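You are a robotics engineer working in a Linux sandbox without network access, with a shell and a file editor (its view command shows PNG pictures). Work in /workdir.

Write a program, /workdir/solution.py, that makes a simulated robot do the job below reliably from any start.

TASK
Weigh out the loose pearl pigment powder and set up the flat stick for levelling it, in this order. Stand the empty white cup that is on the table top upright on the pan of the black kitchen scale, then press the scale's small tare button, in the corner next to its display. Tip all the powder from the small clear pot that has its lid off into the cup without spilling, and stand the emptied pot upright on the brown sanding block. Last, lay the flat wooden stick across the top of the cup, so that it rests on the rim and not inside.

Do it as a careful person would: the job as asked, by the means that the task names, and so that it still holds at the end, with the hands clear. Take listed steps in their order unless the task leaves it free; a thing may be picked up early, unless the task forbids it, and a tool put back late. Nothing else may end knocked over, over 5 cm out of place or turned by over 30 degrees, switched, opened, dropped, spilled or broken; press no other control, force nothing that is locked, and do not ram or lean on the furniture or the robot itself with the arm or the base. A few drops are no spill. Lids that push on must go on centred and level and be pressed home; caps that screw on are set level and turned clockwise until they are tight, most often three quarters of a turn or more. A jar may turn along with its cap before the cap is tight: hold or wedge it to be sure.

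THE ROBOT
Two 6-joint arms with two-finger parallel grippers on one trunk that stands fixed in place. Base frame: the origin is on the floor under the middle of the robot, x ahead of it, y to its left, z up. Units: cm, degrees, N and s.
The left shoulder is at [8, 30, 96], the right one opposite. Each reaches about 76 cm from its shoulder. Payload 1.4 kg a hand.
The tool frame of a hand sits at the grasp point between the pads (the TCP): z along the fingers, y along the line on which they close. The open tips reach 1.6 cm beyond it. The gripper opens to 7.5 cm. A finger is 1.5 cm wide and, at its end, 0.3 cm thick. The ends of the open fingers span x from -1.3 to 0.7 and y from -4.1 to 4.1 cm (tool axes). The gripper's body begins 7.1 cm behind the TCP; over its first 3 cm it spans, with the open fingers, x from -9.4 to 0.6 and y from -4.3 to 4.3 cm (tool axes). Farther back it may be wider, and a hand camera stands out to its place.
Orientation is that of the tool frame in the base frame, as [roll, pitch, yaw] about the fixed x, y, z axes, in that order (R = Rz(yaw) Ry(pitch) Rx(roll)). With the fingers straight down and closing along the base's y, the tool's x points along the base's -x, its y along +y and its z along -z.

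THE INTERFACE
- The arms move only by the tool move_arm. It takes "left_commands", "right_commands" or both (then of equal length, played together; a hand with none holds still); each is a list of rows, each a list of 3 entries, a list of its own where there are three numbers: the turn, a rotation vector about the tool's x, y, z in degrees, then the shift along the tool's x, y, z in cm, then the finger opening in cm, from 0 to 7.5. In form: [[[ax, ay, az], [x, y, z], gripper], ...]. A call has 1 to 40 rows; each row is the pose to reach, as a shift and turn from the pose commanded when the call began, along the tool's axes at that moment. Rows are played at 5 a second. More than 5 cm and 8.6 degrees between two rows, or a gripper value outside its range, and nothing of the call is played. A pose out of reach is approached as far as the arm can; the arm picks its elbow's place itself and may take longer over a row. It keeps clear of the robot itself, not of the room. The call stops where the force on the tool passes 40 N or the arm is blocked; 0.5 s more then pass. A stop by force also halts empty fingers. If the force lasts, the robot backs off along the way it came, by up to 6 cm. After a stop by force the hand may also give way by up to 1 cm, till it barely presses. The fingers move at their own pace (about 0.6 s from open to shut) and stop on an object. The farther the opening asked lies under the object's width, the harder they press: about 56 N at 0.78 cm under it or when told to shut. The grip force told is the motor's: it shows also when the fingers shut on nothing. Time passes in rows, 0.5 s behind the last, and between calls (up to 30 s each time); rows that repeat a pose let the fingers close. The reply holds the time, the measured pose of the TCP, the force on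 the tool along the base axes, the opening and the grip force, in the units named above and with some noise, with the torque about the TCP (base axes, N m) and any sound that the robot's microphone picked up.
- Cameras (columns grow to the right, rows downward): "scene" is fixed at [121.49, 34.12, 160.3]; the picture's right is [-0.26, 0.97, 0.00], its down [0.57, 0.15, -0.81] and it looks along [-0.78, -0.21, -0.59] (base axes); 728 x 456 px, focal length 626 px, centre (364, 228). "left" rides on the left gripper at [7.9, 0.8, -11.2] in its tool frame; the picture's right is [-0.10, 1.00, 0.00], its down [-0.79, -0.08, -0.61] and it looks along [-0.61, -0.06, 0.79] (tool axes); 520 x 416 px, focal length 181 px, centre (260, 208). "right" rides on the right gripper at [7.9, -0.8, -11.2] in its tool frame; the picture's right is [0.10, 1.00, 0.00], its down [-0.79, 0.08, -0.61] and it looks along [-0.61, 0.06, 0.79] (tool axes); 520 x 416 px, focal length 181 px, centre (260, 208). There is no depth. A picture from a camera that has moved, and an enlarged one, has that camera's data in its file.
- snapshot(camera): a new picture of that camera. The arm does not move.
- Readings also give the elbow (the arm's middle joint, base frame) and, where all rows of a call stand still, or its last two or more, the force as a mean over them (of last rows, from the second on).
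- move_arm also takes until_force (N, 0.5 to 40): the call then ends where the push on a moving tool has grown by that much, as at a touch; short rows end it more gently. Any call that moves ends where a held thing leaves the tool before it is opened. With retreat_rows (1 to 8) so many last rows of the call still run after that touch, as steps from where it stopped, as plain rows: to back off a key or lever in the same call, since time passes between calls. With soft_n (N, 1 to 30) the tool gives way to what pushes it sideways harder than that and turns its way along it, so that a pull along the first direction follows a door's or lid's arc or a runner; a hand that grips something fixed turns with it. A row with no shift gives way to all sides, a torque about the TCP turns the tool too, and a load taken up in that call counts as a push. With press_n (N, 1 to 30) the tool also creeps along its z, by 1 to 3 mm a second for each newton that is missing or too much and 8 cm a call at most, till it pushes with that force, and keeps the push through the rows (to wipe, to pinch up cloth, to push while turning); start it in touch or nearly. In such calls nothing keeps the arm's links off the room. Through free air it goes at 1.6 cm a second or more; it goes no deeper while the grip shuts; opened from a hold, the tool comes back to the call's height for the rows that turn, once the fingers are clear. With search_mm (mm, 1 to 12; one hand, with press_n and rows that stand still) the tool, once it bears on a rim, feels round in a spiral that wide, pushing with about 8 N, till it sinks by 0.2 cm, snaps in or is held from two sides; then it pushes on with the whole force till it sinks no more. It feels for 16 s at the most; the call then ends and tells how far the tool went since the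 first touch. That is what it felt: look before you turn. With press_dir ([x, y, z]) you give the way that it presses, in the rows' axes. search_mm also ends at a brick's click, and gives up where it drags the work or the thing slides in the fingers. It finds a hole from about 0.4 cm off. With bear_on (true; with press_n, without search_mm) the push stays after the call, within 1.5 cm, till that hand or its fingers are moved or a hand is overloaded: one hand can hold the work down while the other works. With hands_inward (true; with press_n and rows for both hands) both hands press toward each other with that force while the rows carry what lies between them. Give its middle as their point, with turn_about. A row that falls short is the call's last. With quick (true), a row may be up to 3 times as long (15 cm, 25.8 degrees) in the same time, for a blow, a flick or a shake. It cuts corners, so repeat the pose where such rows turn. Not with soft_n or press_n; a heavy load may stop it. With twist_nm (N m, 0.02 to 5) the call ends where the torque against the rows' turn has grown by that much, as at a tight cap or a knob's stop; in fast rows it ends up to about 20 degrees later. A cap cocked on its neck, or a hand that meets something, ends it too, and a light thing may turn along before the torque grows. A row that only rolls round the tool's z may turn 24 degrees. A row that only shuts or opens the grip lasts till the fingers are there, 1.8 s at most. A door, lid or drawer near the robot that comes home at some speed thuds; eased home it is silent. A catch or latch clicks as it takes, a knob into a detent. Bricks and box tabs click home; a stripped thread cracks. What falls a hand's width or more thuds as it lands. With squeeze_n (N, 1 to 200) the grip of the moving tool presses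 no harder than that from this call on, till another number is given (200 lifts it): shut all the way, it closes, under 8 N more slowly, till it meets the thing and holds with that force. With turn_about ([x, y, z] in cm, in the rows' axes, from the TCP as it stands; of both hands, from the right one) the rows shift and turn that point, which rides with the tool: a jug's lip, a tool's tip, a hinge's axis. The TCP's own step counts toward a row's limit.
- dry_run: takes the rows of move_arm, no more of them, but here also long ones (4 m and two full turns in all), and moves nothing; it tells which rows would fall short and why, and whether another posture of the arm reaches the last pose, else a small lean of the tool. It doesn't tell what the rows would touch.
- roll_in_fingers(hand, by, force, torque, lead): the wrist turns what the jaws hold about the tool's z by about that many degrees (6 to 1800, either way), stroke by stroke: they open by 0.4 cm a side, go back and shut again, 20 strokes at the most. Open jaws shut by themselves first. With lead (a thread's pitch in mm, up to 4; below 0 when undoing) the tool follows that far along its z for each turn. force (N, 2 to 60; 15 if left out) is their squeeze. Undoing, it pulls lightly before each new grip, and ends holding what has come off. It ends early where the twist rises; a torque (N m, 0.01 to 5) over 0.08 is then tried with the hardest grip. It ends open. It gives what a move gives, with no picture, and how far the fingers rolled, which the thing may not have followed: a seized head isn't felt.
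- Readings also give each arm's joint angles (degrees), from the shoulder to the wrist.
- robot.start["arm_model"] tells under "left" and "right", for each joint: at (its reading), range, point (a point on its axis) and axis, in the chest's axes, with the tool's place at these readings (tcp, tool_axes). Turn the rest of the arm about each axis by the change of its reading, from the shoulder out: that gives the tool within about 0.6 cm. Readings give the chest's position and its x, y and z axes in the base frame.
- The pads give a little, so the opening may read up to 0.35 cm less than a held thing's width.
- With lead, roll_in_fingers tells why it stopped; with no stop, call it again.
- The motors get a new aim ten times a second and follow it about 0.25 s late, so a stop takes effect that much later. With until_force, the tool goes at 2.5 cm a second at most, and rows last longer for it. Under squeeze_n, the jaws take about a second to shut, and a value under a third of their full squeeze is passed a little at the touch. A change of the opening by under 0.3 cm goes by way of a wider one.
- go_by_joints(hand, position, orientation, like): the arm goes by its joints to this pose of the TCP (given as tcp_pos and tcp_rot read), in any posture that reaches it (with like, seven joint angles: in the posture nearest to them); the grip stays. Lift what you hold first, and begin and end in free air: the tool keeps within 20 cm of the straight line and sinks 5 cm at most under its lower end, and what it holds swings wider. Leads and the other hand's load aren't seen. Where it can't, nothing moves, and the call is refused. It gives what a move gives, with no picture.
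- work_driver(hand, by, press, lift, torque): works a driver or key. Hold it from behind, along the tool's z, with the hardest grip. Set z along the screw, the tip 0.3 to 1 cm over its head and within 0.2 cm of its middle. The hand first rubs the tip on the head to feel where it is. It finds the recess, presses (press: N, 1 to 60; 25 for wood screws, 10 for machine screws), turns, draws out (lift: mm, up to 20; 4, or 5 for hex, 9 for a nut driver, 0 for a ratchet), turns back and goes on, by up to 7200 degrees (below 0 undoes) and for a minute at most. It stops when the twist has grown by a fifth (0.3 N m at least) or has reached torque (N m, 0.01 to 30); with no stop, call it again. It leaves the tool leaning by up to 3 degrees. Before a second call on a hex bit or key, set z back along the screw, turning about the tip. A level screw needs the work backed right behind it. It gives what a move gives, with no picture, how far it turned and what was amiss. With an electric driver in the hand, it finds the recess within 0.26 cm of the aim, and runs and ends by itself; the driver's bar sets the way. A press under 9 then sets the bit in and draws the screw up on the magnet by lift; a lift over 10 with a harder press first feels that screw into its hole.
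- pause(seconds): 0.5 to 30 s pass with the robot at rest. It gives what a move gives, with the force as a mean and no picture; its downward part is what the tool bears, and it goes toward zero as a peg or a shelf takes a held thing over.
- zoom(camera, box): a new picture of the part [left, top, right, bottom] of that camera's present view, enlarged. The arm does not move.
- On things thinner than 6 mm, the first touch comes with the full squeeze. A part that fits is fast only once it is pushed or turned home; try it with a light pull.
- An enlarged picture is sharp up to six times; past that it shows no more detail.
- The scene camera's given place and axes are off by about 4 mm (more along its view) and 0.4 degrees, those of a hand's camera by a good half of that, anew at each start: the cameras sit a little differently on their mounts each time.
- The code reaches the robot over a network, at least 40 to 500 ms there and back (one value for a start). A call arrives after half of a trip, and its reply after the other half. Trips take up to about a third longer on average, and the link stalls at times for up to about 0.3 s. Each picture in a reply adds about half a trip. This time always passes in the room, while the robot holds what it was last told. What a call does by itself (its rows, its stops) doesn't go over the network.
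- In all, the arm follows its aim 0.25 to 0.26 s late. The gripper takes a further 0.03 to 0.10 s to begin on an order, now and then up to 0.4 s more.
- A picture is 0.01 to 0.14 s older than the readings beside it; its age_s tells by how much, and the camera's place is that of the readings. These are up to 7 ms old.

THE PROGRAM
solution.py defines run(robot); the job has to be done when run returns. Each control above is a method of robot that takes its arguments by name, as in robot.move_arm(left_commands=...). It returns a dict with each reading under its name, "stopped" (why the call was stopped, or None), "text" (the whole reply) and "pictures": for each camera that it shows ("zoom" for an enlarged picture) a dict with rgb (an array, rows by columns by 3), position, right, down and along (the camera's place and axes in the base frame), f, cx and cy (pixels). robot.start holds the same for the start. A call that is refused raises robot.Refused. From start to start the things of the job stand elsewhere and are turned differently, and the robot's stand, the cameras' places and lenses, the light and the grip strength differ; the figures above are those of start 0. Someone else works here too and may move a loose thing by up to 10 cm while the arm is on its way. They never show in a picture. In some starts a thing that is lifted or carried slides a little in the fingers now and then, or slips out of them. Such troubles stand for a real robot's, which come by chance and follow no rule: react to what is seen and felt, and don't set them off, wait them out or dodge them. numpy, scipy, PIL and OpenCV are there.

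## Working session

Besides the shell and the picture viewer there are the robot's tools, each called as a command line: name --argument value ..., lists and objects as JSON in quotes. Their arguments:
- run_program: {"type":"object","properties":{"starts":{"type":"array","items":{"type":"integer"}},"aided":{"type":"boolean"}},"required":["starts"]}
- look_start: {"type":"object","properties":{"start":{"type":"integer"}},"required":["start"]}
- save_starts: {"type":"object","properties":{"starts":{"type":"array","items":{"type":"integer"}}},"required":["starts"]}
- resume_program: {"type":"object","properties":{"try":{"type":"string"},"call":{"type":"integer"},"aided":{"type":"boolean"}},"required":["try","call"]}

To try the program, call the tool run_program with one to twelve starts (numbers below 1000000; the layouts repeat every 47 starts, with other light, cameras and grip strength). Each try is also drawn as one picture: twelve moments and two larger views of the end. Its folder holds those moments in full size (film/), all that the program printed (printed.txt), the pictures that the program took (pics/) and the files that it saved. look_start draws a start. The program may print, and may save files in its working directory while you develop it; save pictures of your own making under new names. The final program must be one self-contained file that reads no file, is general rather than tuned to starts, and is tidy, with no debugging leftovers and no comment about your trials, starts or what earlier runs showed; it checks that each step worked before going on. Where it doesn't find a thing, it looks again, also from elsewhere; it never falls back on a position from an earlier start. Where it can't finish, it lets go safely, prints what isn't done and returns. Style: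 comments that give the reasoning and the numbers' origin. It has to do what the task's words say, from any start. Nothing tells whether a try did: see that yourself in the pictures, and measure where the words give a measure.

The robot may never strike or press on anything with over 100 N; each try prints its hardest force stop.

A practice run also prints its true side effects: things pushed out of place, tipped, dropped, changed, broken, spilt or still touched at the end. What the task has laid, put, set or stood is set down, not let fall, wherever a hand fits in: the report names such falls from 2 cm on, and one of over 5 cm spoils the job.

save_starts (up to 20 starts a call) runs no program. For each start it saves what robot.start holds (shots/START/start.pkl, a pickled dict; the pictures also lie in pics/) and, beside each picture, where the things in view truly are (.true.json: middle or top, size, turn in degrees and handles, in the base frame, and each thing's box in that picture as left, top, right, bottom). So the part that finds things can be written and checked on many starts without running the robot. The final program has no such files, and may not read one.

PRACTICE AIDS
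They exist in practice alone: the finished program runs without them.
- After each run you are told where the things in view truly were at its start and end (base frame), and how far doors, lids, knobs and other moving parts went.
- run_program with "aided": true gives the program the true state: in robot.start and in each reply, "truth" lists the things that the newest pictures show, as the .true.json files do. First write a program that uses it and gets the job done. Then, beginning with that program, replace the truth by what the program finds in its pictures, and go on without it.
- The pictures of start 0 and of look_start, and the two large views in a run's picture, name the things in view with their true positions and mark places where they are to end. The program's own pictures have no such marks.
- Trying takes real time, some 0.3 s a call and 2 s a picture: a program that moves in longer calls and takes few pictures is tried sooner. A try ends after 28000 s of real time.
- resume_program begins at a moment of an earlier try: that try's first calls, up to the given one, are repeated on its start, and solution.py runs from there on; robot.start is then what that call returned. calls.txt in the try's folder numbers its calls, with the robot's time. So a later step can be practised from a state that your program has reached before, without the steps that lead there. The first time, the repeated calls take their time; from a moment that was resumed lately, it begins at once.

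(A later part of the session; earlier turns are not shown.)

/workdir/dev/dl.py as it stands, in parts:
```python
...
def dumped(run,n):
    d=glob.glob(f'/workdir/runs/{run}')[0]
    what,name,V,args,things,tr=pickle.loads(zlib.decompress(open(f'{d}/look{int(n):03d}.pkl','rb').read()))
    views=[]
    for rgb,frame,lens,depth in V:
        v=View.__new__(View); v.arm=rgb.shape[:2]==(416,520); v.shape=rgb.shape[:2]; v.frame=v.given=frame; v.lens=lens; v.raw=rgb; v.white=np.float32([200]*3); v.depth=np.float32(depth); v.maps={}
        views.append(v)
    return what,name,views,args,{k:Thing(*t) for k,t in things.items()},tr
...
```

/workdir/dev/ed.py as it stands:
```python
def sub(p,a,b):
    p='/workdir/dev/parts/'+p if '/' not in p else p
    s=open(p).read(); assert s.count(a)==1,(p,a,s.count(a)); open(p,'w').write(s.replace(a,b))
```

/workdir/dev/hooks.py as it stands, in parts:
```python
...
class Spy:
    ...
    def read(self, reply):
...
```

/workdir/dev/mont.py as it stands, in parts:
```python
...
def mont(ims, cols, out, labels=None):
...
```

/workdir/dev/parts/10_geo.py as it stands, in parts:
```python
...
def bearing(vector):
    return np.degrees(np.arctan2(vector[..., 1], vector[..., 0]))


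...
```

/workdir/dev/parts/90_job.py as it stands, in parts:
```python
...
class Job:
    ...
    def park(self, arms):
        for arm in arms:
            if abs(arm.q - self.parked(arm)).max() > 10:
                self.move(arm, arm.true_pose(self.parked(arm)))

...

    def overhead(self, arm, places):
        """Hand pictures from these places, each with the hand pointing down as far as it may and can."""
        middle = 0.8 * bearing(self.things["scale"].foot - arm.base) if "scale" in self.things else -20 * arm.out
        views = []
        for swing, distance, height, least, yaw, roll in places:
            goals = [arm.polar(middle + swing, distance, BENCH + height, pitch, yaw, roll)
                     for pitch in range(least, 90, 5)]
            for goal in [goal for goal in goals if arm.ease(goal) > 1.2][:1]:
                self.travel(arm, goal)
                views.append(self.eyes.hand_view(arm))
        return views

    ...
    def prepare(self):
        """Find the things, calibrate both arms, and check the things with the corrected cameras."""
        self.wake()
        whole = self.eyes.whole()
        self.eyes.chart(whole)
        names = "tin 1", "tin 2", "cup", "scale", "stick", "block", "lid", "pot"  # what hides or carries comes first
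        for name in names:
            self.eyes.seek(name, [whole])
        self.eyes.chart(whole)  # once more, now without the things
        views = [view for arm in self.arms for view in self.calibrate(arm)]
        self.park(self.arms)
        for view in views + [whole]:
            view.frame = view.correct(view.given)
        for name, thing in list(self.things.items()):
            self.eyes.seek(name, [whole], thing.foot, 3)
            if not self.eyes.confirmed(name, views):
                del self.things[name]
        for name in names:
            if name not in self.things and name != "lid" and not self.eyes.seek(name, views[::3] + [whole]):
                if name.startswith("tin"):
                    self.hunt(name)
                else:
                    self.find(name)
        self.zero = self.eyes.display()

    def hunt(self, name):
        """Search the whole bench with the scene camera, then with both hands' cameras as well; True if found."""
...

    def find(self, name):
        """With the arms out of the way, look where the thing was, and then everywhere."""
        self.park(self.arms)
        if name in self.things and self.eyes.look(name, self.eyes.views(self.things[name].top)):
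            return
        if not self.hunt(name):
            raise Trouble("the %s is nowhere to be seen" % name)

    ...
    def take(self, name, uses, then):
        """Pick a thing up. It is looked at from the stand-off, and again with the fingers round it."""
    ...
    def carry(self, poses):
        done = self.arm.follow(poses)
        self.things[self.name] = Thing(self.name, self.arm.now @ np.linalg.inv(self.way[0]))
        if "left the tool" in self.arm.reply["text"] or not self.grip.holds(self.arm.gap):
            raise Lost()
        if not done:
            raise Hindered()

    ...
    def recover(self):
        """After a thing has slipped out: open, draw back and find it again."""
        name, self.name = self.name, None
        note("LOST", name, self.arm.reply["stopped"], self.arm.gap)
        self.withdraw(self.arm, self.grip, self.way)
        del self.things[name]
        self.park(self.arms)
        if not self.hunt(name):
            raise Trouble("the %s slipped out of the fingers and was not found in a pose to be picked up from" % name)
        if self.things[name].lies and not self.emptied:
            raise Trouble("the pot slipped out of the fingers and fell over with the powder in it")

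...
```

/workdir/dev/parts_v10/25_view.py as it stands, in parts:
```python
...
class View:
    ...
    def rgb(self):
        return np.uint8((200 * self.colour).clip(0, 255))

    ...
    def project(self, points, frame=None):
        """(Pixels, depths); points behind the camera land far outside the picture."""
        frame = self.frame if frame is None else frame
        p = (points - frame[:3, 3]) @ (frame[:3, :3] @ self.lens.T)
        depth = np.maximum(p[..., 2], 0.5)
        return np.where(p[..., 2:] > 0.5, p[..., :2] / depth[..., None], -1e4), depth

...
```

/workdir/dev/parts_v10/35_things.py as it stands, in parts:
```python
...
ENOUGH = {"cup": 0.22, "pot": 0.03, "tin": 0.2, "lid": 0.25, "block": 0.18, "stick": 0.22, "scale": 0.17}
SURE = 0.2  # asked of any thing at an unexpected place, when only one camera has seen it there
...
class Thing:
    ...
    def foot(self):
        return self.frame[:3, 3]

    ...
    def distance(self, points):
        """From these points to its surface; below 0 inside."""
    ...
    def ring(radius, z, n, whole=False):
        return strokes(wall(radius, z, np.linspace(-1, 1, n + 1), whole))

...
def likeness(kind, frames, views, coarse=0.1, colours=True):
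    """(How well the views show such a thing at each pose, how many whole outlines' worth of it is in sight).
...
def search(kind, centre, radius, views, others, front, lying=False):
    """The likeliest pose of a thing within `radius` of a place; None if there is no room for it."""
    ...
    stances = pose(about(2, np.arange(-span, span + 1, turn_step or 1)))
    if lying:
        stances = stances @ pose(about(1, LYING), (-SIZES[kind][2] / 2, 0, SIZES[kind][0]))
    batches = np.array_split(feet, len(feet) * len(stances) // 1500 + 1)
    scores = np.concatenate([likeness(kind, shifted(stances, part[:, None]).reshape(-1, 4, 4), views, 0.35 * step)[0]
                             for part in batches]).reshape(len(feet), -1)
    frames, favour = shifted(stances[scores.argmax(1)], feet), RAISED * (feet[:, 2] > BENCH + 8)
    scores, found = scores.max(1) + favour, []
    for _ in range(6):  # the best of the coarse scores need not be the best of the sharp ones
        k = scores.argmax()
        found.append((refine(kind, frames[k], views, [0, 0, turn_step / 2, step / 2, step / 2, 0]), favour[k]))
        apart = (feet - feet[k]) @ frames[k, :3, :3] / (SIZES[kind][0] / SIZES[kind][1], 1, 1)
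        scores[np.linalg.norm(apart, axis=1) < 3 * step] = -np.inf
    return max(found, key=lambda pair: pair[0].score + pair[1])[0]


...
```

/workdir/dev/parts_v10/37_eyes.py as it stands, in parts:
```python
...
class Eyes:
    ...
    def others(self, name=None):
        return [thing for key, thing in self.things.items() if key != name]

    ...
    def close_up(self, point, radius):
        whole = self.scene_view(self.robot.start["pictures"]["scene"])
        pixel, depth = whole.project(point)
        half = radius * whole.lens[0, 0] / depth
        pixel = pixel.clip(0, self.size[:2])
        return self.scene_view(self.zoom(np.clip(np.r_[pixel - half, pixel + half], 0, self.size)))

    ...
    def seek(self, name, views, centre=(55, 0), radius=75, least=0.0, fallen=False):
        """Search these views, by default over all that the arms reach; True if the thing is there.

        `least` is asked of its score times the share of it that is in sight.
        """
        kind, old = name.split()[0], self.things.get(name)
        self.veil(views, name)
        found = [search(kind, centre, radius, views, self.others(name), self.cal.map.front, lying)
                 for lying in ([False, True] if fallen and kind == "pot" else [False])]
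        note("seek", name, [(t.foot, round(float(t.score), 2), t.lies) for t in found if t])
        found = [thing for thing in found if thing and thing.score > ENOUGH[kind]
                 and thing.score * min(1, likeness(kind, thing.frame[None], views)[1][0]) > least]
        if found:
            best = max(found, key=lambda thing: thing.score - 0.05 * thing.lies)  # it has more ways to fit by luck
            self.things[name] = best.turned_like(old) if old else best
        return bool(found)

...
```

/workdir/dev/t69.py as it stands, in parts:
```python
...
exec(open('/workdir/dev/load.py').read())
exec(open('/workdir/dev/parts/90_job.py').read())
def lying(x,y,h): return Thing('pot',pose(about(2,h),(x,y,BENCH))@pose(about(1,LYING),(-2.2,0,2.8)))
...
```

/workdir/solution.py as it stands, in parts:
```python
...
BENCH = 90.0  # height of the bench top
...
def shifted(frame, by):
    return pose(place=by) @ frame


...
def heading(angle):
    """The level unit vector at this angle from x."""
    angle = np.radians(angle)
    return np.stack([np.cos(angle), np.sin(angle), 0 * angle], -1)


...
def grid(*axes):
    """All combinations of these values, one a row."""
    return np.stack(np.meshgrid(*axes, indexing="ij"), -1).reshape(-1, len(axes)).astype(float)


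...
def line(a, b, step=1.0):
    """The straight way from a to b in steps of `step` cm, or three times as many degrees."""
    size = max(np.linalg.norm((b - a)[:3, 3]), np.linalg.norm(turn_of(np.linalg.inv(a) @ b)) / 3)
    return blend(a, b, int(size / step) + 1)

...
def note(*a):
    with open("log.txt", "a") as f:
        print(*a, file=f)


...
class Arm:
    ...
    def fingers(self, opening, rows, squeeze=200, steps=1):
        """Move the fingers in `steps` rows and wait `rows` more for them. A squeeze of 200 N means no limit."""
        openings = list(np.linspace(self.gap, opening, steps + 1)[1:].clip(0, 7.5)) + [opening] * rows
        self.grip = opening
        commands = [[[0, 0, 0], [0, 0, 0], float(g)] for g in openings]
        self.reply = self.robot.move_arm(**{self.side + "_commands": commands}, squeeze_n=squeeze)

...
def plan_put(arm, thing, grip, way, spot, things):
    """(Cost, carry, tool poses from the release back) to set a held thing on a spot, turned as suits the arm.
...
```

View /workdir/dev/m0.png

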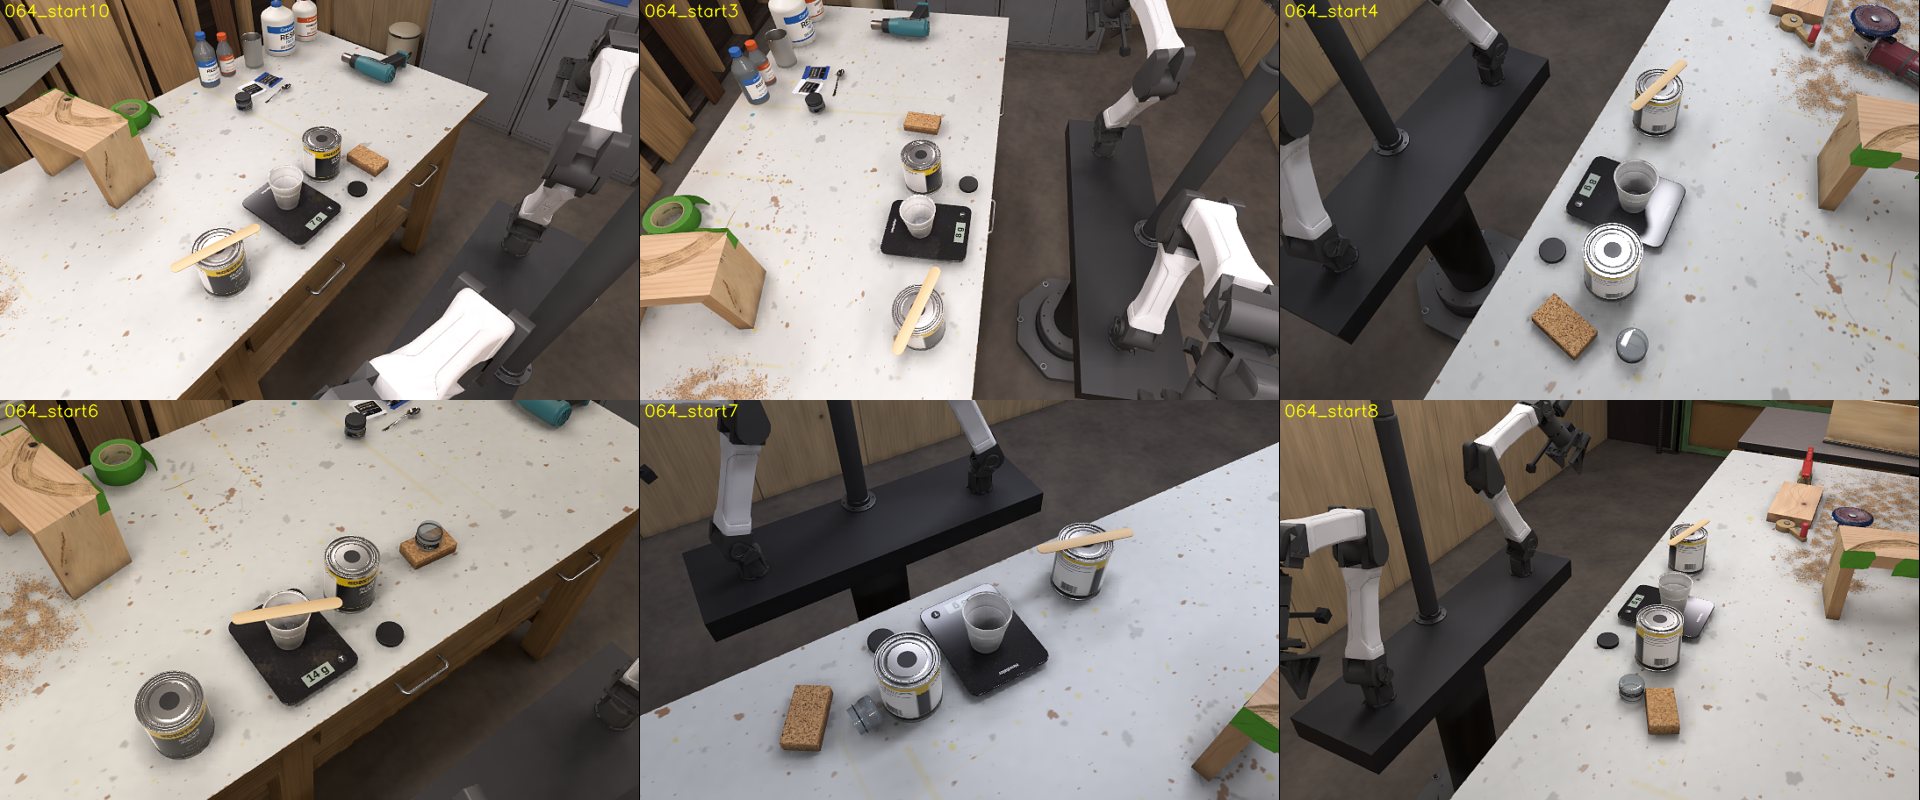

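```bash
cd /workdir; cat dev/dl.py; for d in runs/064_*; do echo == $d; sed -n '/DROPPED/,$p' $d/log.txt | grep -E "#" | cut -c1-100 | head -4; done; sed -n '/DROPPED/,$p' runs/064_start6/log.txt | cut -c1-170 | grep -v "settle\|route" | head -60
```

```text
# show dumped looks: python3 dev/dl.py RUN:N RUN:N ...
exec(open('/workdir/dev/load.py').read())
import zlib
def dumped(run,n):
    d=glob.glob(f'/workdir/runs/{run}')[0]
    what,name,V,args,things,tr=pickle.loads(zlib.decompress(open(f'{d}/look{int(n):03d}.pkl','rb').read()))
    views=[]
    for rgb,frame,lens,depth in V:
        v=View.__new__(View); v.arm=rgb.shape[:2]==(416,520); v.shape=rgb.shape[:2]; v.frame=v.given=frame; v.lens=lens; v.raw=rgb; v.white=np.float32([200]*3); v.depth=np.float32(depth); v.maps={}
        views.append(v)
    return what,name,views,args,{k:Thing(*t) for k,t in things.items()},tr
if __name__=='__main__':
    ims=[];lab=[]
    for a in sys.argv[1:]:
        if a.startswith('-'): continue
        r,n=a.split(':'); what,name,views,args,things,tr=dumped(r,n)
        for v in views:
            im=np.ascontiguousarray(v.rgb[...,::-1]).copy()
            if '-h' in sys.argv: im[v.hidden]=im[v.hidden]*0.7+np.array([60,0,0])
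            t=things.get(name)
            if what=='hand': t=Thing(t.kind,args[1] if args[1] is not None else args[0])
            if t and '-n' not in sys.argv: draw(im,v,t)
            if im.shape[1]>600 and im.shape[1]<800: im=im[:,79:649]
            ims.append(cv2.resize(im,(570,456))); lab.append(a+' '+name)
    mont(ims,min(len(ims),2 if len(ims)<=4 else 3 if len(ims)==6 and '-3' in sys.argv else 2),'/workdir/dev/m0.png',lab)
== runs/064_start10
     #36 call 137 t=378 err 
     #37 call 151 t=450 err 
     #38 call 151 t=450 err 
== runs/064_start3
     #36 call 142 t=376 err 
     #37 call 156 t=446 err 
     #38 call 156 t=446 err 
== runs/064_start4
     #36 call 146 t=388 err 
     #37 call 160 t=458 err [-8.7  20.71  2.21]
== runs/064_start6
     #36 call 143 t=341 err 
     #37 call 157 t=408 err 
     #38 call 157 t=408 err [ 0.15 -2.49  0.01]
     #39 call 161 t=448 True err [0.71 0.18 0.01]
== runs/064_start7
     #36 call 139 t=360 err 
     #37 call 153 t=431 err 
     #38 call 153 t=431 err 
== runs/064_start8
     #36 call 138 t=348 err 
     #37 call 152 t=415 err 
     #38 call 152 t=415 err 
DROPPED ON PURPOSE
LOST pot None 7.5
seek pot [(array([58.41,  7.83, 91.8 ]), 0.06, np.False_), (array([ 53.48, -12.28,  92.8 ]), 0.37, np.True_)]
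     #36 call 143 t=341 err 
cal [61, 75, 51, 59, 33, 46, 74, 63, 58, 32, 47, 43, 47, 80, 11, 32, 47, 39, 54, 27, 29, 32, 49] [1.43 0.91 1.53 1.7  1.78 2.78 1.45 0.89 0.58 1.31 1.86 3.28 1.3  1.07 1.
cal [61, 75, 51, 59, 33, 46, 74, 63, 58, 32, 47, 43, 47, 80, 11, 32, 47, 39, 54, 27, 29, 32, 49, 62] [1.51 0.98 1.7  1.68 1.62 2.66 1.51 1.08 0.55 1.34 1.98 3.19 1.39 3.1
cal [61, 75, 51, 59, 33, 46, 74, 63, 58, 32, 47, 43, 47, 80, 11, 32, 47, 39, 54, 27, 29, 32, 49, 62, 55] [1.59 1.11 1.7  1.63 1.51 2.52 1.63 1.26 0.58 1.48 2.03 2.76 1.45
cal [61, 75, 51, 59, 33, 46, 74, 63, 58, 32, 47, 43, 47, 80, 11, 32, 47, 39, 54, 27, 29, 32, 49, 62, 55, 38] [1.59 1.11 1.7  1.63 1.5  2.52 1.62 1.26 0.58 1.48 2.02 2.77 
cal [61, 75, 51, 59, 33, 46, 74, 63, 58, 32, 47, 43, 47, 80, 11, 32, 47, 39, 54, 27, 29, 32, 49, 62, 55, 38, 40] [1.59 1.11 1.71 1.63 1.49 2.51 1.62 1.26 0.59 1.48 2.02 2
cal [61, 75, 51, 59, 33, 46, 74, 63, 58, 32, 47, 43, 47, 80, 11, 32, 47, 39, 54, 27, 29, 32, 49, 62, 55, 38, 40, 65] [1.59 1.16 1.62 1.71 1.56 2.57 1.64 1.33 0.74 1.55 1.
seek pot [(array([ 64.06, -12.61,  90.  ]), -0.04, np.False_), (array([69.37, -8.78, 92.8 ]), 0.12, np.True_)]
     #37 call 157 t=408 err 
seek pot [(array([54.75,  6.1 , 91.8 ]), -0.08, np.False_), (array([ 53.86, -18.65,  92.8 ]), 0.27, np.True_)]
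     #38 call 157 t=408 err [ 0.15 -2.49  0.01]
plan 16.32300049694771 right of 4
cal [61, 75, 51, 59, 33, 46, 74, 63, 58, 32, 47, 43, 47, 80, 11, 32, 47, 39, 54, 27, 29, 32, 49, 62, 55, 38, 40, 65, 49] [1.59 1.13 1.67 1.66 1.54 2.54 1.63 1.29 0.66 1.5
far pot [ 55.18 -11.66  92.8 ] 0.57 near -0.04
look pot [ 55.18 -11.66  92.8 ] 0.57 outline 0.59 rise 0.0
     #39 call 161 t=448 True err [0.71 0.18 0.01]
plan 14.473327052337225 right of 3
cal [61, 75, 51, 59, 33, 46, 74, 63, 58, 32, 47, 43, 47, 80, 11, 32, 47, 39, 54, 27, 29, 32, 49, 62, 55, 38, 40, 65, 49, 57] [1.59 1.14 1.68 1.68 1.52 2.54 1.62 1.31 0.68
far pot [ 55.14 -11.8   92.8 ] 0.51 near 0.51
look pot [ 55.14 -11.8   92.8 ] 0.51 outline 0.53 rise 0.0
     #40 call 164 t=454 True err [0.71 0.03 0.01]
far pot [ 55.11 -11.73  92.8 ] 0.58 near 0.58
look pot [ 55.12 -11.73  92.8 ] 0.58 outline 0.58 rise 0.0
     #41 call 168 t=460 True err [0.7  0.1  0.01]
gap 5.08
    TRUTH pot [ 54.  -14.   94.6] [90.6, 98.6] -11.0 94
in hand pot [ 54.95 -11.8   94.77] [ 0.01 -0.08  0.04] [-0.12 -0.71 -0.01] 0.55
     #42 call 172 t=467 err [0.64 0.03 0.03] expected err [0.72 0.06 0.03]
release False 0
    TRUTH pot [ 40.2 -40.6 100.7] [96.7, 104.7] -42.0 95
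cal [61, 75, 51, 59, 33, 46, 74, 63, 58, 32, 47, 43, 47, 80, 11, 32, 47, 39, 54, 27, 29, 32, 49, 62, 55, 38, 40, 65, 49, 57, 80] [1.6  1.16 1.64 1.71 1.5  2.55 1.61 1.33 
in hand pot [ 42.24 -38.9  100.79] [ 0.09  0.02 -0.06] [ 0.1   0.53 -0.1 ] 0.45
     #43 call 175 t=476 err [ 0.69 -0.12 -0.11] expected err [ 0.62 -0.16 -0.02]
    TRUTH pot [ 40.1 -40.6  93.3] [89.3, 97.3] -42.0 95
cal [61, 75, 51, 59, 33, 46, 74, 63, 58, 32, 47, 43, 47, 80, 11, 32, 47, 39, 54, 27, 29, 32, 49, 62, 55, 38, 40, 65, 49, 57, 80, 62] [1.61 1.17 1.63 1.73 1.5  2.56 1.61 1
in hand pot [ 42.13 -38.96  93.42] [-0.07 -0.02  0.04] [ 0.11  0.58 -0.14] 0.46
     #44 call 178 t=479 err [ 0.68 -0.08 -0.  ] expected err [ 0.73 -0.07 -0.04]
release False 0
    TRUTH pot [ 40.2 -40.6  93.9] [89.9, 97.9] -42.0 95
    TRUTH pot [ 40.2 -40.6  93. ] [89.0, 97.0] -42.0 95
    TRUTH pot [ 40.1 -40.3  92.6] [88.5, 96.7] -42.0 95
far pot [ 42.02 -38.54  92.8 ] 0.5 near 0.5
look pot [ 42.04 -38.56  92.8 ] 0.5 outline 0.55 rise 0.0
     #45 call 184 t=487 True err [ 0.62 -0.   -0.03]
plan 11.983241269006104 right of 5
cal [61, 75, 51, 59, 33, 46, 74, 63, 58, 32, 47, 43, 47, 80, 11, 32, 47, 39, 54, 27, 29, 32, 49, 62, 55, 38, 40, 65, 49, 57, 80, 62, 53] [1.59 1.15 1.65 1.7  1.54 2.56 1.
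far pot [ 42.04 -38.42  92.8 ] 0.44 near 0.43
look pot [ 42.05 -38.47  92.8 ] 0.43 outline 0.49 rise -0.22000000000000003
     #46 call 188 t=498 True err [ 0.62  0.1  -0.03]
far pot [ 42.11 -38.48  92.8 ] 0.42 near 0.4
look pot [ 42.14 -38.48  92.8 ] 0.4 outline 0.43 rise 0.21999999999999997
     #47 call 192 t=504 True err [ 0.69  0.1  -0.03]
    TRUTH pot [ 39.9 -40.1  92.6] [88.5, 96.7] -41.0 95
gap 5.19
    TRUTH pot [ 40.  -40.2  95.1] [91.0, 99.1] -41.0 95
in hand pot [ 42.09 -38.41  95.23] [ 0.05 -0.15 -0.02] [ 0.07 -1.95 -0.3 ] 0.42
     #48 call 196 t=512 err [ 0.73  0.07 -0.03] expected err [ 0.84 -0.04 -0.05]
```

```bash
cd /workdir; cat > dev/t72.py <<'E'
__name__='x'
exec(open('/workdir/dev/dl.py').read())
ims=[];lab=[]
for run,c in (('064_start7',(55.9,-23)),('064_start3',(61.6,-15.7)),('064_start10',(61,-25)),('064_start6',(54,-14)),('064_start4',(69.1,-23.4)),('064_start8',(59.5,-8.6))):
    what,name,views,args,things,tr=dumped(run,37); others=[t for n,t in things.items() if n!='pot']
    print(run,len(views),args)
    for nm,V in (('scene',views[:1]),('hands',views[1:]),('right',views[4:]),('all',views)):
      for rad in (3,20):
        t0=time.time(); t=search('pot',c,rad,V,others,30,True)
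        print('  ',nm,rad,(t.foot+t.top)/2,'h %.0f'%bearing(t.frame[:3,2]),'%.2f'%t.score,'shown %.2f'%likeness('pot',t.frame[None],V)[1][0],'%.1fs'%(time.time()-t0), [ '%.2f/%.2f'%tuple(x[0] for x in likeness('pot',t.frame[None],[v])) for v in V] if rad==3 and nm=='all' else '')
    for v in [views[0]]+views[4:]:
        p=v.project(np.r_[c,92.5])[0].astype(int); r=50 if v.arm else 70
        im=cv2.copyMakeBorder(np.ascontiguousarray(v.rgb[...,::-1]),200,200,200,200,0); p=(p+200).clip(r,[im.shape[1]-r,im.shape[0]-r])
        ims.append(cv2.resize(im[p[1]-r:p[1]+r,p[0]-r:p[0]+r],(200,200),interpolation=cv2.INTER_CUBIC)); lab.append(run[9:])
mont(ims,8,'/workdir/dev/m0.png',lab)
E
time python3 dev/t72.py
```

```text
064_start7 7 ()
   scene 3 [ 54.94 -23.06  92.61] h -82 0.08 shown 1.00 0.5s 
   scene 20 [ 55.73 -22.89  92.61] h -86 0.43 shown 1.00 1.9s 
   hands 3 [ 55.12 -22.96  92.61] h -85 0.28 shown 0.55 1.0s 
   hands 20 [ 52.71 -22.35  92.61] h 121 0.14 shown 0.31 10.9s 
   right 3 [ 55.12 -22.96  92.61] h -85 0.28 shown 0.55 0.4s 
   right 20 [ 52.71 -22.35  92.61] h 121 0.14 shown 0.31 5.4s 
   all 3 [ 55.7  -22.9   92.61] h -86 0.33 shown 1.56 1.0s ['0.43/1.00', '-0.30/0.00', '-0.30/0.00', '-0.30/0.00', '-0.30/0.00', '-0.30/0.00', '0.15/0.56']
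   all 20 [ 55.7  -22.9   92.61] h -86 0.33 shown 1.56 11.9s 
064_start3 7 ()
   scene 3 [ 60.18 -19.29  92.61] h 91 0.04 shown 0.22 0.4s 
   scene 20 [59.29  1.34 94.41] h 42 0.11 shown 0.34 1.9s 
   hands 3 [ 61.47 -15.89  92.61] h -81 0.10 shown 0.23 1.0s 
   hands 20 [58.95  1.18 94.41] h -163 0.08 shown 0.24 10.8s 
   right 3 [ 61.47 -15.89  92.61] h -81 0.10 shown 0.23 0.4s 
   right 20 [ 53.21 -28.12  92.61] h 179 0.07 shown 0.24 5.5s 
   all 3 [ 61.47 -15.89  92.61] h -81 0.10 shown 0.23 0.9s ['-0.30/0.00', '-0.30/0.00', '-0.30/0.00', '-0.30/0.00', '-0.30/0.00', '-0.30/0.00', '0.10/0.23']
   all 20 [ 67.15 -13.83  92.61] h 150 0.04 shown 0.26 12.6s 
064_start10 7 ()
   scene 3 [ 59.95 -23.61  92.61] h 44 0.05 shown 0.22 0.4s 
   scene 20 [59.05 -5.42 94.41] h 75 0.08 shown 0.26 2.0s 
   hands 3 [ 63.24 -25.98  92.61] h -82 -0.21 shown 0.33 1.0s 
   hands 20 [ 52.   -27.94  95.61] h 173 0.12 shown 0.26 11.0s 
   right 3 [ 63.24 -25.98  92.61] h -82 -0.21 shown 0.33 0.4s 
   right 20 [ 52.   -27.94  95.61] h 173 0.12 shown 0.26 5.6s 
   all 3 [ 62.69 -22.85  92.61] h 99 -0.24 shown 0.21 1.0s ['-0.30/0.00', '-0.30/0.00', '-0.30/0.00', '-0.30/0.00', '-0.30/0.00', '-0.30/0.00', '-0.24/0.21']
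   all 20 [61.43 -6.96 94.41] h 48 0.12 shown 0.31 14.0s 
064_start6 7 ()
   scene 3 [ 54.79 -13.74  92.61] h -96 0.50 shown 0.74 0.6s 
   scene 20 [ 55.42 -13.32  92.61] h -28 0.37 shown 0.45 2.2s 
   hands 3 [ 54.25 -16.49  92.61] h 80 0.28 shown 0.73 1.2s 
   hands 20 [ 54.25 -16.49  92.61] h 80 0.28 shown 0.73 16.8s 
   right 3 [ 54.25 -16.49  92.61] h 80 0.28 shown 0.73 0.5s 
   right 20 [ 54.25 -16.49  92.61] h 80 0.28 shown 0.73 7.1s 
   all 3 [ 54.83 -13.81  92.61] h -97 0.20 shown 1.25 1.5s ['0.51/0.74', '-0.30/0.00', '-0.30/0.00', '-0.30/0.00', '-0.30/0.00', '-0.30/0.00', '-0.35/0.51']
   all 20 [ 54.84 -13.86  92.61] h -101 0.25 shown 1.24 15.0s 
064_start4 7 ()
   scene 3 [ 70.62 -26.02  92.61] h -109 -0.28 shown 1.00 0.6s 
   scene 20 [ 62.05 -35.92  92.61] h -63 0.12 shown 0.31 2.3s 
   hands 3 [ 68.93 -23.39  92.61] h -14 -0.25 shown 0.09 1.3s 
   hands 20 [ 52.01 -25.91  95.61] h -166 0.15 shown 0.26 16.2s 
   right 3 [ 68.93 -23.39  92.61] h -14 -0.25 shown 0.09 0.6s 
   right 20 [ 52.01 -25.91  95.61] h -166 0.15 shown 0.26 7.9s 
   all 3 [ 70.62 -26.02  92.61] h -109 -0.28 shown 1.00 1.4s ['-0.28/1.00', '-0.30/0.00', '-0.30/0.00', '-0.30/0.00', '-0.30/0.00', '-0.30/0.00', '-0.30/0.00']
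   all 20 [65.29 -6.87 92.61] h -173 0.09 shown 0.30 17.8s 
064_start8 7 ()
   scene 3 [60.08 -8.88 92.61] h -71 0.10 shown 0.93 0.5s 
   scene 20 [60.07 -8.87 92.61] h -71 0.10 shown 0.93 2.2s 
   hands 3 [59.43 -8.75 92.61] h -28 -0.19 shown 0.20 1.4s 
   hands 20 [ 51.35 -18.71  92.61] h 177 -0.00 shown 0.22 14.5s 
   right 3 [59.43 -8.75 92.61] h -28 -0.19 shown 0.20 0.5s 
   right 20 [ 51.35 -18.71  92.61] h 177 -0.00 shown 0.22 7.2s 
   all 3 [60.08 -8.88 92.61] h -71 0.05 shown 1.00 1.1s ['0.10/0.93', '-0.30/0.00', '-0.30/0.00', '-0.30/0.00', '-0.30/0.00', '-0.30/0.00', '-0.30/0.07']
   all 20 [52.5   7.24 92.61] h 22 0.07 shown 0.26 16.2s 
real	3m59.706s
user	3m40.591s
sys	0m0.427s
```

View /workdir/dev/m0.png

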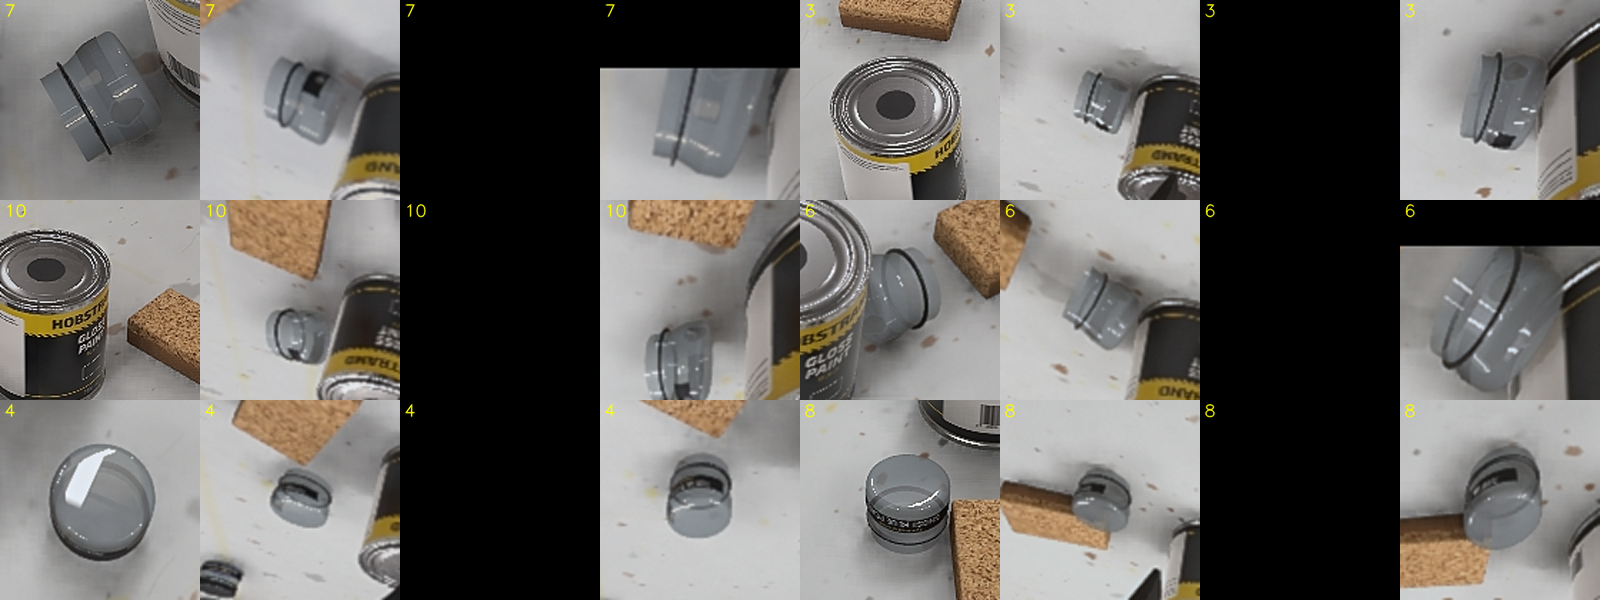

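```bash
cd /workdir; python3 - <<'E'
import sys
sys.path.insert(0,'/workdir/dev')
from ed import sub
sub('90_job.py','''    def overhead(self, arm, places):
        """Hand pictures from these places, each with the hand pointing down as far as it may and can."""
        middle = 0.8 * bearing(self.things["scale"].foot - arm.base) if "scale" in self.things else -20 * arm.out
''','''    def overhead(self, arm, places, middle=None):
        """Hand pictures from these places round a bearing, with the hand pointing down as far as it may and can."""
        if middle is None:
            middle = 0.8 * bearing(self.things["scale"].foot - arm.base) if "scale" in self.things else -20 * arm.out
''')
sub('90_job.py','''        """After a thing has slipped out: open, draw back and find it again."""
''','''        """After a thing has slipped out: open, draw back and find it again, nearby or else anywhere."""
''')
sub('90_job.py','''        del self.things[name]
        self.park(self.arms)
        if not self.hunt(name):
''','''        if not (self.hunt_below(name, self.things.pop(name).foot) or self.hunt(name)):
''')
sub('90_job.py','''    def find(self, name):
''','''    def hunt_below(self, name, point):
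        """Search the 20 cm round where a thing fell. It may lie behind a tin, so the hand then looks from above."""
        point = np.r_[point[:2], BENCH]
        self.park(self.arms)
        if self.eyes.seek(name, [self.eyes.close_up(point, 22)], point, 20, least=SURE, fallen=True):
            return True
        # 20 cm up, the fingertips clear even the pot on its tin, and the camera can still make out the pot's ring.
        reach = (point - self.arm.base)[:2]
        places = [(aside, np.linalg.norm(reach) + beyond, 20, 25, 0, 0) for beyond, aside in grid([-6, 4], [-11, 11])]
        views = self.overhead(self.arm, places, bearing(reach))
        self.park(self.arms)
        return bool(views) and self.eyes.seek(name, views, point, 20, least=SURE / 2, fallen=True)

    def find(self, name):
''')
sub('37_eyes.py','''        found = [thing for thing in found if thing and thing.score > ENOUGH[kind]
''','''        found = [thing for thing in found if thing and thing.score > (SURE if thing.lies else ENOUGH[kind])
''')
sub('35_things.py','''    for _ in range(6):  # the best of the coarse scores need not be the best of the sharp ones''',
'''    for _ in range(16 if lying else 6):  # the best of the coarse scores need not be the best of the sharp ones''')
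E
cat > dev/force3.py <<'E'

_pp = Job.place_pot
def pp(self):
    if not getattr(self, "dropped", False):
        self.dropped = True
        spot = self.things["block"].top
        self.take("pot", ["pot"], lambda arm, thing, grip, way: plan_put(arm, thing, grip, way, spot, self.others("pot"))[0])
        rnd = np.random.default_rng(int(abs(self.things["block"].foot[1]) * 1000))
        tin = min((t for t in self.others() if t.kind == "tin"), key=lambda t: t.distance(self.things["pot"].foot))
        to = tin.top + rnd.uniform(7.2, 7.8) * heading(rnd.uniform(-140, -90)) - self.things["pot"].foot
        self.carry(line(self.arm.now, shifted(self.arm.now, to * (1, 1, 0))))
        self.arm.fingers(7.5, 6)
        note("DROPPED ON PURPOSE")
        self.recover()
    _pp(self)
Job.place_pot = pp
Job.place_stick = Job.finish = lambda self: None
_hunt = Job.hunt
Job.hunt = lambda self, name: (not getattr(self, "dropped", False)) and _hunt(self, name)
E
sh dev/build.sh; cat dev/force3.py >> solution.py
```

```text
(no output)
```

run_program --starts '[7,3,10,4,12,15]' --aided true

```text
start 7: the program ran to its end; ended at 407 s after 155 calls; force stops 0; side effects: none; picture: runs/065_start7/film.png
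truly, at the start (base frame, cm): mixing cup middle [67.8, 21.2, 94.7], turned 80.0 degrees; kitchen scale pan top [52.8, 3.1, 91.8], turned -90.0 degrees; kitchen scale tare button middle [42.4, -2.4, 91.9], slid to -0.0 (shut 0.0, open 0.2); pearl pigment pot middle [53.4, -13.5, 104.0], turned -21.0 degrees; sanding block middle [50.7, -31.5, 91.5], turned 148.0 degrees; stir stick middle [48.0, 28.1, 101.9], turned -105.0 degrees; gloss paint tin middle [48.0, 28.1, 95.9], turned -90.0 degrees; lid middle [42.0, -13.9, 90.5], turned -90.0 degrees; gloss paint tin middle [55.0, -13.9, 95.9], turned -90.0 degrees; kitchen scale middle [51.0, 3.1, 90.9], turned -90.0 degrees; mixing drawer middle [56.5, -41.8, 76.5], slid to 0.0 (shut 0.0, open 38.0); glove drawer middle [56.4, 9.5, 76.5], slid to 0.0 (shut 0.0, open 38.0)
truly, at the end (base frame, cm): mixing cup middle [52.8, 2.8, 96.5], turned 68.0 degrees; kitchen scale pan top [52.8, 3.1, 91.8], turned -90.0 degrees; kitchen scale tare button middle [42.4, -2.4, 91.9], slid to -0.0 (shut 0.0, open 0.2); pearl pigment pot middle [50.8, -31.6, 95.2], turned -21.0 degrees; sanding block middle [50.7, -31.5, 91.5], turned 148.0 degrees; stir stick middle [48.0, 28.1, 101.9], turned -105.0 degrees; gloss paint tin middle [55.0, -13.9, 95.9], turned -90.0 degrees; lid middle [42.0, -13.9, 90.5], turned -90.0 degrees; kitchen scale middle [51.0, 3.1, 90.9], turned -90.0 degrees; heat gun middle [77.2, -71.6, 93.4], turned 1.0 degrees
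truly, parts that move: kitchen scale tare button slides from 0 (shut) to 2 (open) mm: -0 at the start, -0 to 2 on the way, -0 at the end; mixing drawer slides from 0 (shut) to 380 (open) mm: 0 at the start, 0 to 0 on the way, 0 at the end; glove drawer slides from 0 (shut) to 380 (open) mm: 0 at the start, 0 to 0 on the way, 0 at the end
Done: the powder is in the tared cup, the pot is on the block and the stick lies across the rim.

start 3: the program ran to its end; ended at 429 s after 161 calls; force stops 0; side effects: none; picture: runs/065_start3/film.png
truly, at the start (base frame, cm): mixing cup middle [66.0, 25.6, 94.7], turned -90.0 degrees; kitchen scale pan top [57.8, 9.6, 91.8], turned -90.0 degrees; kitchen scale tare button middle [47.4, 4.1, 91.9], slid to -0.0 (shut 0.0, open 0.2); pearl pigment pot middle [61.6, -8.9, 104.0], turned 94.0 degrees; sanding block middle [64.3, -29.6, 91.5], turned 176.0 degrees; stir stick middle [53.0, 34.6, 101.9], turned -105.0 degrees; gloss paint tin middle [53.0, 34.6, 95.9], turned -90.0 degrees; lid middle [47.0, -7.4, 90.5], turned -90.0 degrees; kitchen scale middle [56.0, 9.6, 90.9], turned -90.0 degrees; gloss paint tin middle [60.0, -7.4, 95.9], turned -90.0 degrees; glove drawer middle [61.4, -5.5, 76.5], slid to 0.0 (shut 0.0, open 38.0); clamp drawer middle [61.5, 55.2, 76.5], slid to 0.0 (shut 0.0, open 38.0); mixing drawer middle [61.5, -56.8, 76.5], slid to 0.0 (shut 0.0, open 38.0)
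truly, at the end (base frame, cm): mixing cup middle [58.0, 9.7, 96.5], turned -97.0 degrees; kitchen scale tare button middle [47.4, 4.1, 91.9], slid to -0.0 (shut 0.0, open 0.2); pearl pigment pot middle [64.5, -30.2, 95.2], turned 109.0 degrees; sanding block middle [64.3, -29.6, 91.5], turned 176.0 degrees; stir stick middle [53.0, 34.6, 101.9], turned -105.0 degrees; gloss paint tin middle [60.0, -7.4, 95.9], turned -90.0 degrees; lid middle [47.0, -7.4, 90.5], turned -90.0 degrees; glove drawer middle [61.4, -5.5, 76.5], slid to 0.0 (shut 0.0, open 38.0); mixing drawer middle [61.5, -56.8, 76.5], slid to 0.0 (shut 0.0, open 38.0); lid middle [101.0, -33.5, 94.2], turned -90.0 degrees; indigo pigment pot middle [101.0, -33.5, 92.2], turned -90.0 degrees; kitchen scale middle [56.0, 9.6, 90.9], turned -90.0 degrees; teaspoon middle [98.0, -47.0, 90.7], turned -86.0 degrees
truly, parts that move: kitchen scale tare button slides from 0 (shut) to 2 (open) mm: -0 at the start, -0 to 2 on the way, -0 at the end; glove drawer slides from 0 (shut) to 380 (open) mm: 0 at the start, 0 to 0 on the way, 0 at the end; clamp drawer slides from 0 (shut) to 380 (open) mm: 0 at the start, 0 to 0 on the way, 0 at the end; mixing drawer slides from 0 (shut) to 380 (open) mm: 0 at the start, 0 to 0 on the way, 0 at the end
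Done: the powder is in the tared cup, the pot is on the block and the stick lies across the rim.

start 10: the program ran to its end; ended at 373 s after 133 calls; force stops 0; side effects: pearl pot is still touched; picture: runs/065_start10/film.png
truly, at the start (base frame, cm): mixing cup middle [70.7, 18.0, 94.7], turned -97.0 degrees; kitchen scale pan top [57.8, 0.5, 91.8], turned -90.0 degrees; kitchen scale tare button middle [47.4, -5.0, 91.9], slid to -0.0 (shut 0.0, open 0.2); pearl pigment pot middle [59.6, -17.5, 104.0], turned 178.0 degrees; sanding block middle [51.4, -27.2, 91.5], turned -2.0 degrees; stir stick middle [53.0, 25.5, 101.9], turned -105.0 degrees; lid middle [47.0, -16.5, 90.5], turned -90.0 degrees; gloss paint tin middle [53.0, 25.5, 95.9], turned -90.0 degrees; gloss paint tin middle [60.0, -16.5, 95.9], turned -90.0 degrees; mixing drawer middle [61.5, -46.8, 76.5], slid to 0.0 (shut 0.0, open 38.0); kitchen scale middle [56.0, 0.5, 90.9], turned -90.0 degrees; glove drawer middle [61.4, 4.5, 76.5], slid to 0.0 (shut 0.0, open 38.0)
truly, at the end (base frame, cm): mixing cup middle [57.5, 0.3, 96.5], turned -99.0 degrees; kitchen scale pan top [57.8, 0.5, 91.8], turned -90.0 degrees; kitchen scale tare button middle [47.4, -5.0, 91.9], slid to -0.0 (shut 0.0, open 0.2); pearl pigment pot middle [59.5, -16.5, 104.0], turned 143.0 degrees; sanding block middle [51.4, -27.2, 91.5], turned -2.0 degrees; stir stick middle [53.0, 25.5, 101.9], turned -105.0 degrees; gloss paint tin middle [60.0, -16.5, 95.9], turned -90.0 degrees; lid middle [47.0, -16.5, 90.5], turned -90.0 degrees; kitchen scale middle [56.0, 0.5, 90.9], turned -90.0 degrees; glove drawer middle [61.4, 4.5, 76.5], slid to 0.0 (shut 0.0, open 38.0); mixing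 drawer middle [61.5, -46.8, 76.5], slid to 0.0 (shut 0.0, open 38.0); gloss paint tin middle [53.0, 25.5, 95.9], turned -90.0 degrees; lid middle [101.0, -23.5, 94.2], turned -90.0 degrees
truly, parts that move: kitchen scale tare button slides from 0 (shut) to 2 (open) mm: -0 at the start, -0 to 2 on the way, -0 at the end; mixing drawer slides from 0 (shut) to 380 (open) mm: 0 at the start, 0 to 0 on the way, 0 at the end; glove drawer slides from 0 (shut) to 380 (open) mm: 0 at the start, 0 to 0 on the way, 0 at the end
 in take
    if there and arm.settle(self.things[name].frame @ way[0], 0.35) and self.lift(arm, name, grip, way):
                                                                        ~~~~~~~~~^^^^^^^^^^^^^^^^^^^^^^
  File "solution.py", line 1641, in lift
    raise Hindered()
<run_path>.Hindered

start 4: the program ran to its end; ended at 365 s after 133 calls; force stops 0; side effects: pearl pot was dropped, not set down; picture: runs/065_start4/film.png
truly, at the start (base frame, cm): mixing cup middle [71.6, 20.4, 94.7], turned -98.0 degrees; kitchen scale pan top [57.8, 5.2, 91.8], turned -90.0 degrees; kitchen scale tare button middle [47.4, -0.3, 91.9], slid to -0.0 (shut 0.0, open 0.2); pearl pigment pot middle [60.0, -11.8, 104.0], turned -90.0 degrees; sanding block middle [56.4, -24.9, 91.5], turned -17.0 degrees; stir stick middle [53.0, 30.2, 101.9], turned -105.0 degrees; gloss paint tin middle [53.0, 30.2, 95.9], turned -90.0 degrees; lid middle [47.0, -11.8, 90.5], turned -90.0 degrees; gloss paint tin middle [60.0, -11.8, 95.9], turned -90.0 degrees; kitchen scale middle [56.0, 5.2, 90.9], turned -90.0 degrees; glove drawer middle [61.4, -5.5, 76.5], slid to 0.0 (shut 0.0, open 38.0); clamp drawer middle [61.5, 55.2, 76.5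], slid to 0.0 (shut 0.0, open 38.0); mixing drawer middle [61.5, -56.8, 76.5], slid to 0.0 (shut 0.0, open 38.0)
truly, at the end (base frame, cm): mixing cup middle [57.5, 5.0, 96.5], turned -100.0 degrees; kitchen scale tare button middle [47.4, -0.3, 91.9], slid to -0.0 (shut 0.0, open 0.2); pearl pigment pot middle [54.4, -19.5, 92.2], turned -13.0 degrees; sanding block middle [56.1, -25.9, 91.5], turned -11.0 degrees; stir stick middle [53.0, 30.2, 101.9], turned -105.0 degrees
truly, parts that move: kitchen scale tare button slides from 0 (shut) to 2 (open) mm: -0 at the start, -0 to 1.8 on the way, -0 at the end; glove drawer slides from 0 (shut) to 380 (open) mm: 0 at the start, 0 to 0 on the way, 0 at the end; clamp drawer slides from 0 (shut) to 380 (open) mm: 0 at the start, 0 to 0 on the way, 0 at the end; mixing drawer slides from 0 (shut) to 380 (open) mm: 0 at the start, 0 to 0 on the way, 0 at the end
Stopped: no arm can both take the pot and bring it where it is to go. Not done: standing the pot on the block, laying the stick across the cup, the last check.

start 12: the program ran to its end; ended at 461 s after 175 calls; force stops 0; side effects: pearl pot tipped; pearl pot was dropped, not set down; picture: runs/065_start12/film.png
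truly, at the start (base frame, cm): mixing cup middle [61.0, 34.0, 94.7], turned -90.0 degrees; kitchen scale pan top [52.8, 18.0, 91.8], turned -90.0 degrees; kitchen scale tare button middle [42.4, 12.5, 91.9], slid to -0.0 (shut 0.0, open 0.2); pearl pigment pot middle [54.0, 2.1, 104.0], turned 55.0 degrees; sanding block middle [52.5, -15.0, 91.5], turned 118.0 degrees; stir stick middle [48.0, 43.0, 101.9], turned -105.0 degrees; gloss paint tin middle [48.0, 43.0, 95.9], turned -90.0 degrees; kitchen scale middle [51.0, 18.0, 90.9], turned -90.0 degrees; lid middle [42.0, 1.0, 90.5], turned -90.0 degrees; glove drawer middle [56.4, -5.5, 76.5], slid to 0.0 (shut 0.0, open 38.0); clamp drawer middle [56.5, 55.2, 76.5], slid to 0.0 (shut 0.0, open 38.0); gloss paint tin middle [55.0, 1.0, 95.9], turned -90.0 degrees; mixing drawer middle [56.5, -56.8, 76.5], slid to 0.0 (shut 0.0, open 38.0)
truly, at the end (base frame, cm): mixing cup middle [52.7, 18.0, 96.5], turned -83.0 degrees; kitchen scale tare button middle [42.4, 12.5, 91.9], slid to -0.0 (shut 0.0, open 0.2); pearl pigment pot middle [86.8, -37.0, 92.6], turned 144.0 degrees; sanding block middle [52.5, -15.0, 91.5], turned 118.0 degrees; stir stick middle [48.0, 43.0, 101.9], turned -105.0 degrees; gloss paint tin middle [48.0, 43.0, 95.9], turned -90.0 degrees
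truly, parts that move: kitchen scale tare button slides from 0 (shut) to 2 (open) mm: -0 at the start, -0 to 1.8 on the way, -0 at the end; glove drawer slides from 0 (shut) to 380 (open) mm: 0 at the start, 0 to 0 on the way, 0 at the end; clamp drawer slides from 0 (shut) to 380 (open) mm: 0 at the start, 0 to 0 on the way, 0 at the end; mixing drawer slides from 0 (shut) to 380 (open) mm: 0 at the start, 0 to 0 on the way, 0 at the end
Stopped: the pot slipped out of the fingers and was not found in a pose to be picked up from. Not done: standing the pot on the block, laying the stick across the cup, the last check.

start 15: the program ran to its end; ended at 388 s after 158 calls; force stops 0; side effects: none; picture: runs/065_start15/film.png
truly, at the start (base frame, cm): mixing cup middle [61.0, 35.8, 94.7], turned -90.0 degrees; kitchen scale pan top [52.8, 19.8, 91.8], turned -90.0 degrees; kitchen scale tare button middle [42.4, 14.3, 91.9], slid to -0.0 (shut 0.0, open 0.2); pearl pigment pot middle [55.8, 1.8, 104.0], turned 98.0 degrees; sanding block middle [62.4, -13.1, 91.5], turned 71.0 degrees; stir stick middle [48.0, 44.8, 101.9], turned -105.0 degrees; kitchen scale middle [51.0, 19.8, 90.9], turned -90.0 degrees; gloss paint tin middle [48.0, 44.8, 95.9], turned -90.0 degrees; lid middle [42.0, 2.8, 90.5], turned -90.0 degrees; mixing drawer middle [56.5, -51.8, 76.5], slid to 0.0 (shut 0.0, open 38.0); gloss paint tin middle [55.0, 2.8, 95.9], turned -90.0 degrees; glove drawer middle [56.4, -0.5, 76.5], slid to 0.0 (shut 0.0, open 38.0); clamp drawer middle [56.5, 60.2, 76.5], slid to 0.0 (shut 0.0, open 38.0)
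truly, at the end (base frame, cm): mixing cup middle [52.6, 19.9, 96.5], turned -80.0 degrees; kitchen scale tare button middle [42.4, 14.3, 91.9], slid to -0.0 (shut 0.0, open 0.2); pearl pigment pot middle [62.2, -13.2, 95.2], turned -167.0 degrees; sanding block middle [62.4, -13.1, 91.5], turned 71.0 degrees; stir stick middle [48.0, 44.8, 101.9], turned -105.0 degrees; gloss paint tin middle [55.0, 2.8, 95.9], turned -90.0 degrees; lid middle [42.0, 2.8, 90.5], turned -90.0 degrees; glove drawer middle [56.4, -0.5, 76.5], slid to 0.0 (shut 0.0, open 38.0); kitchen scale middle [51.0, 19.8, 90.9], turned -90.0 degrees; lid middle [96.0, -28.5, 94.2], turned -90.0 degrees; gloss paint tin middle [48.0, 44.8, 95.9], turned -90.0 degrees; indigo pigment pot middle [96.0, -28.5, 92.2], turned -90.0 degrees
truly, parts that move: kitchen scale tare button slides from 0 (shut) to 2 (open) mm: -0 at the start, -0 to 2 on the way, -0 at the end; mixing drawer slides from 0 (shut) to 380 (open) mm: 0 at the start, 0 to 0 on the way, 0 at the end; glove drawer slides from 0 (shut) to 380 (open) mm: 0 at the start, 0 to 0 on the way, 0 at the end; clamp drawer slides from 0 (shut) to 380 (open) mm: 0 at the start, 0 to 0 on the way, 0 at the end
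Done: the powder is in the tared cup, the pot is on the block and the stick lies across the rim.
```

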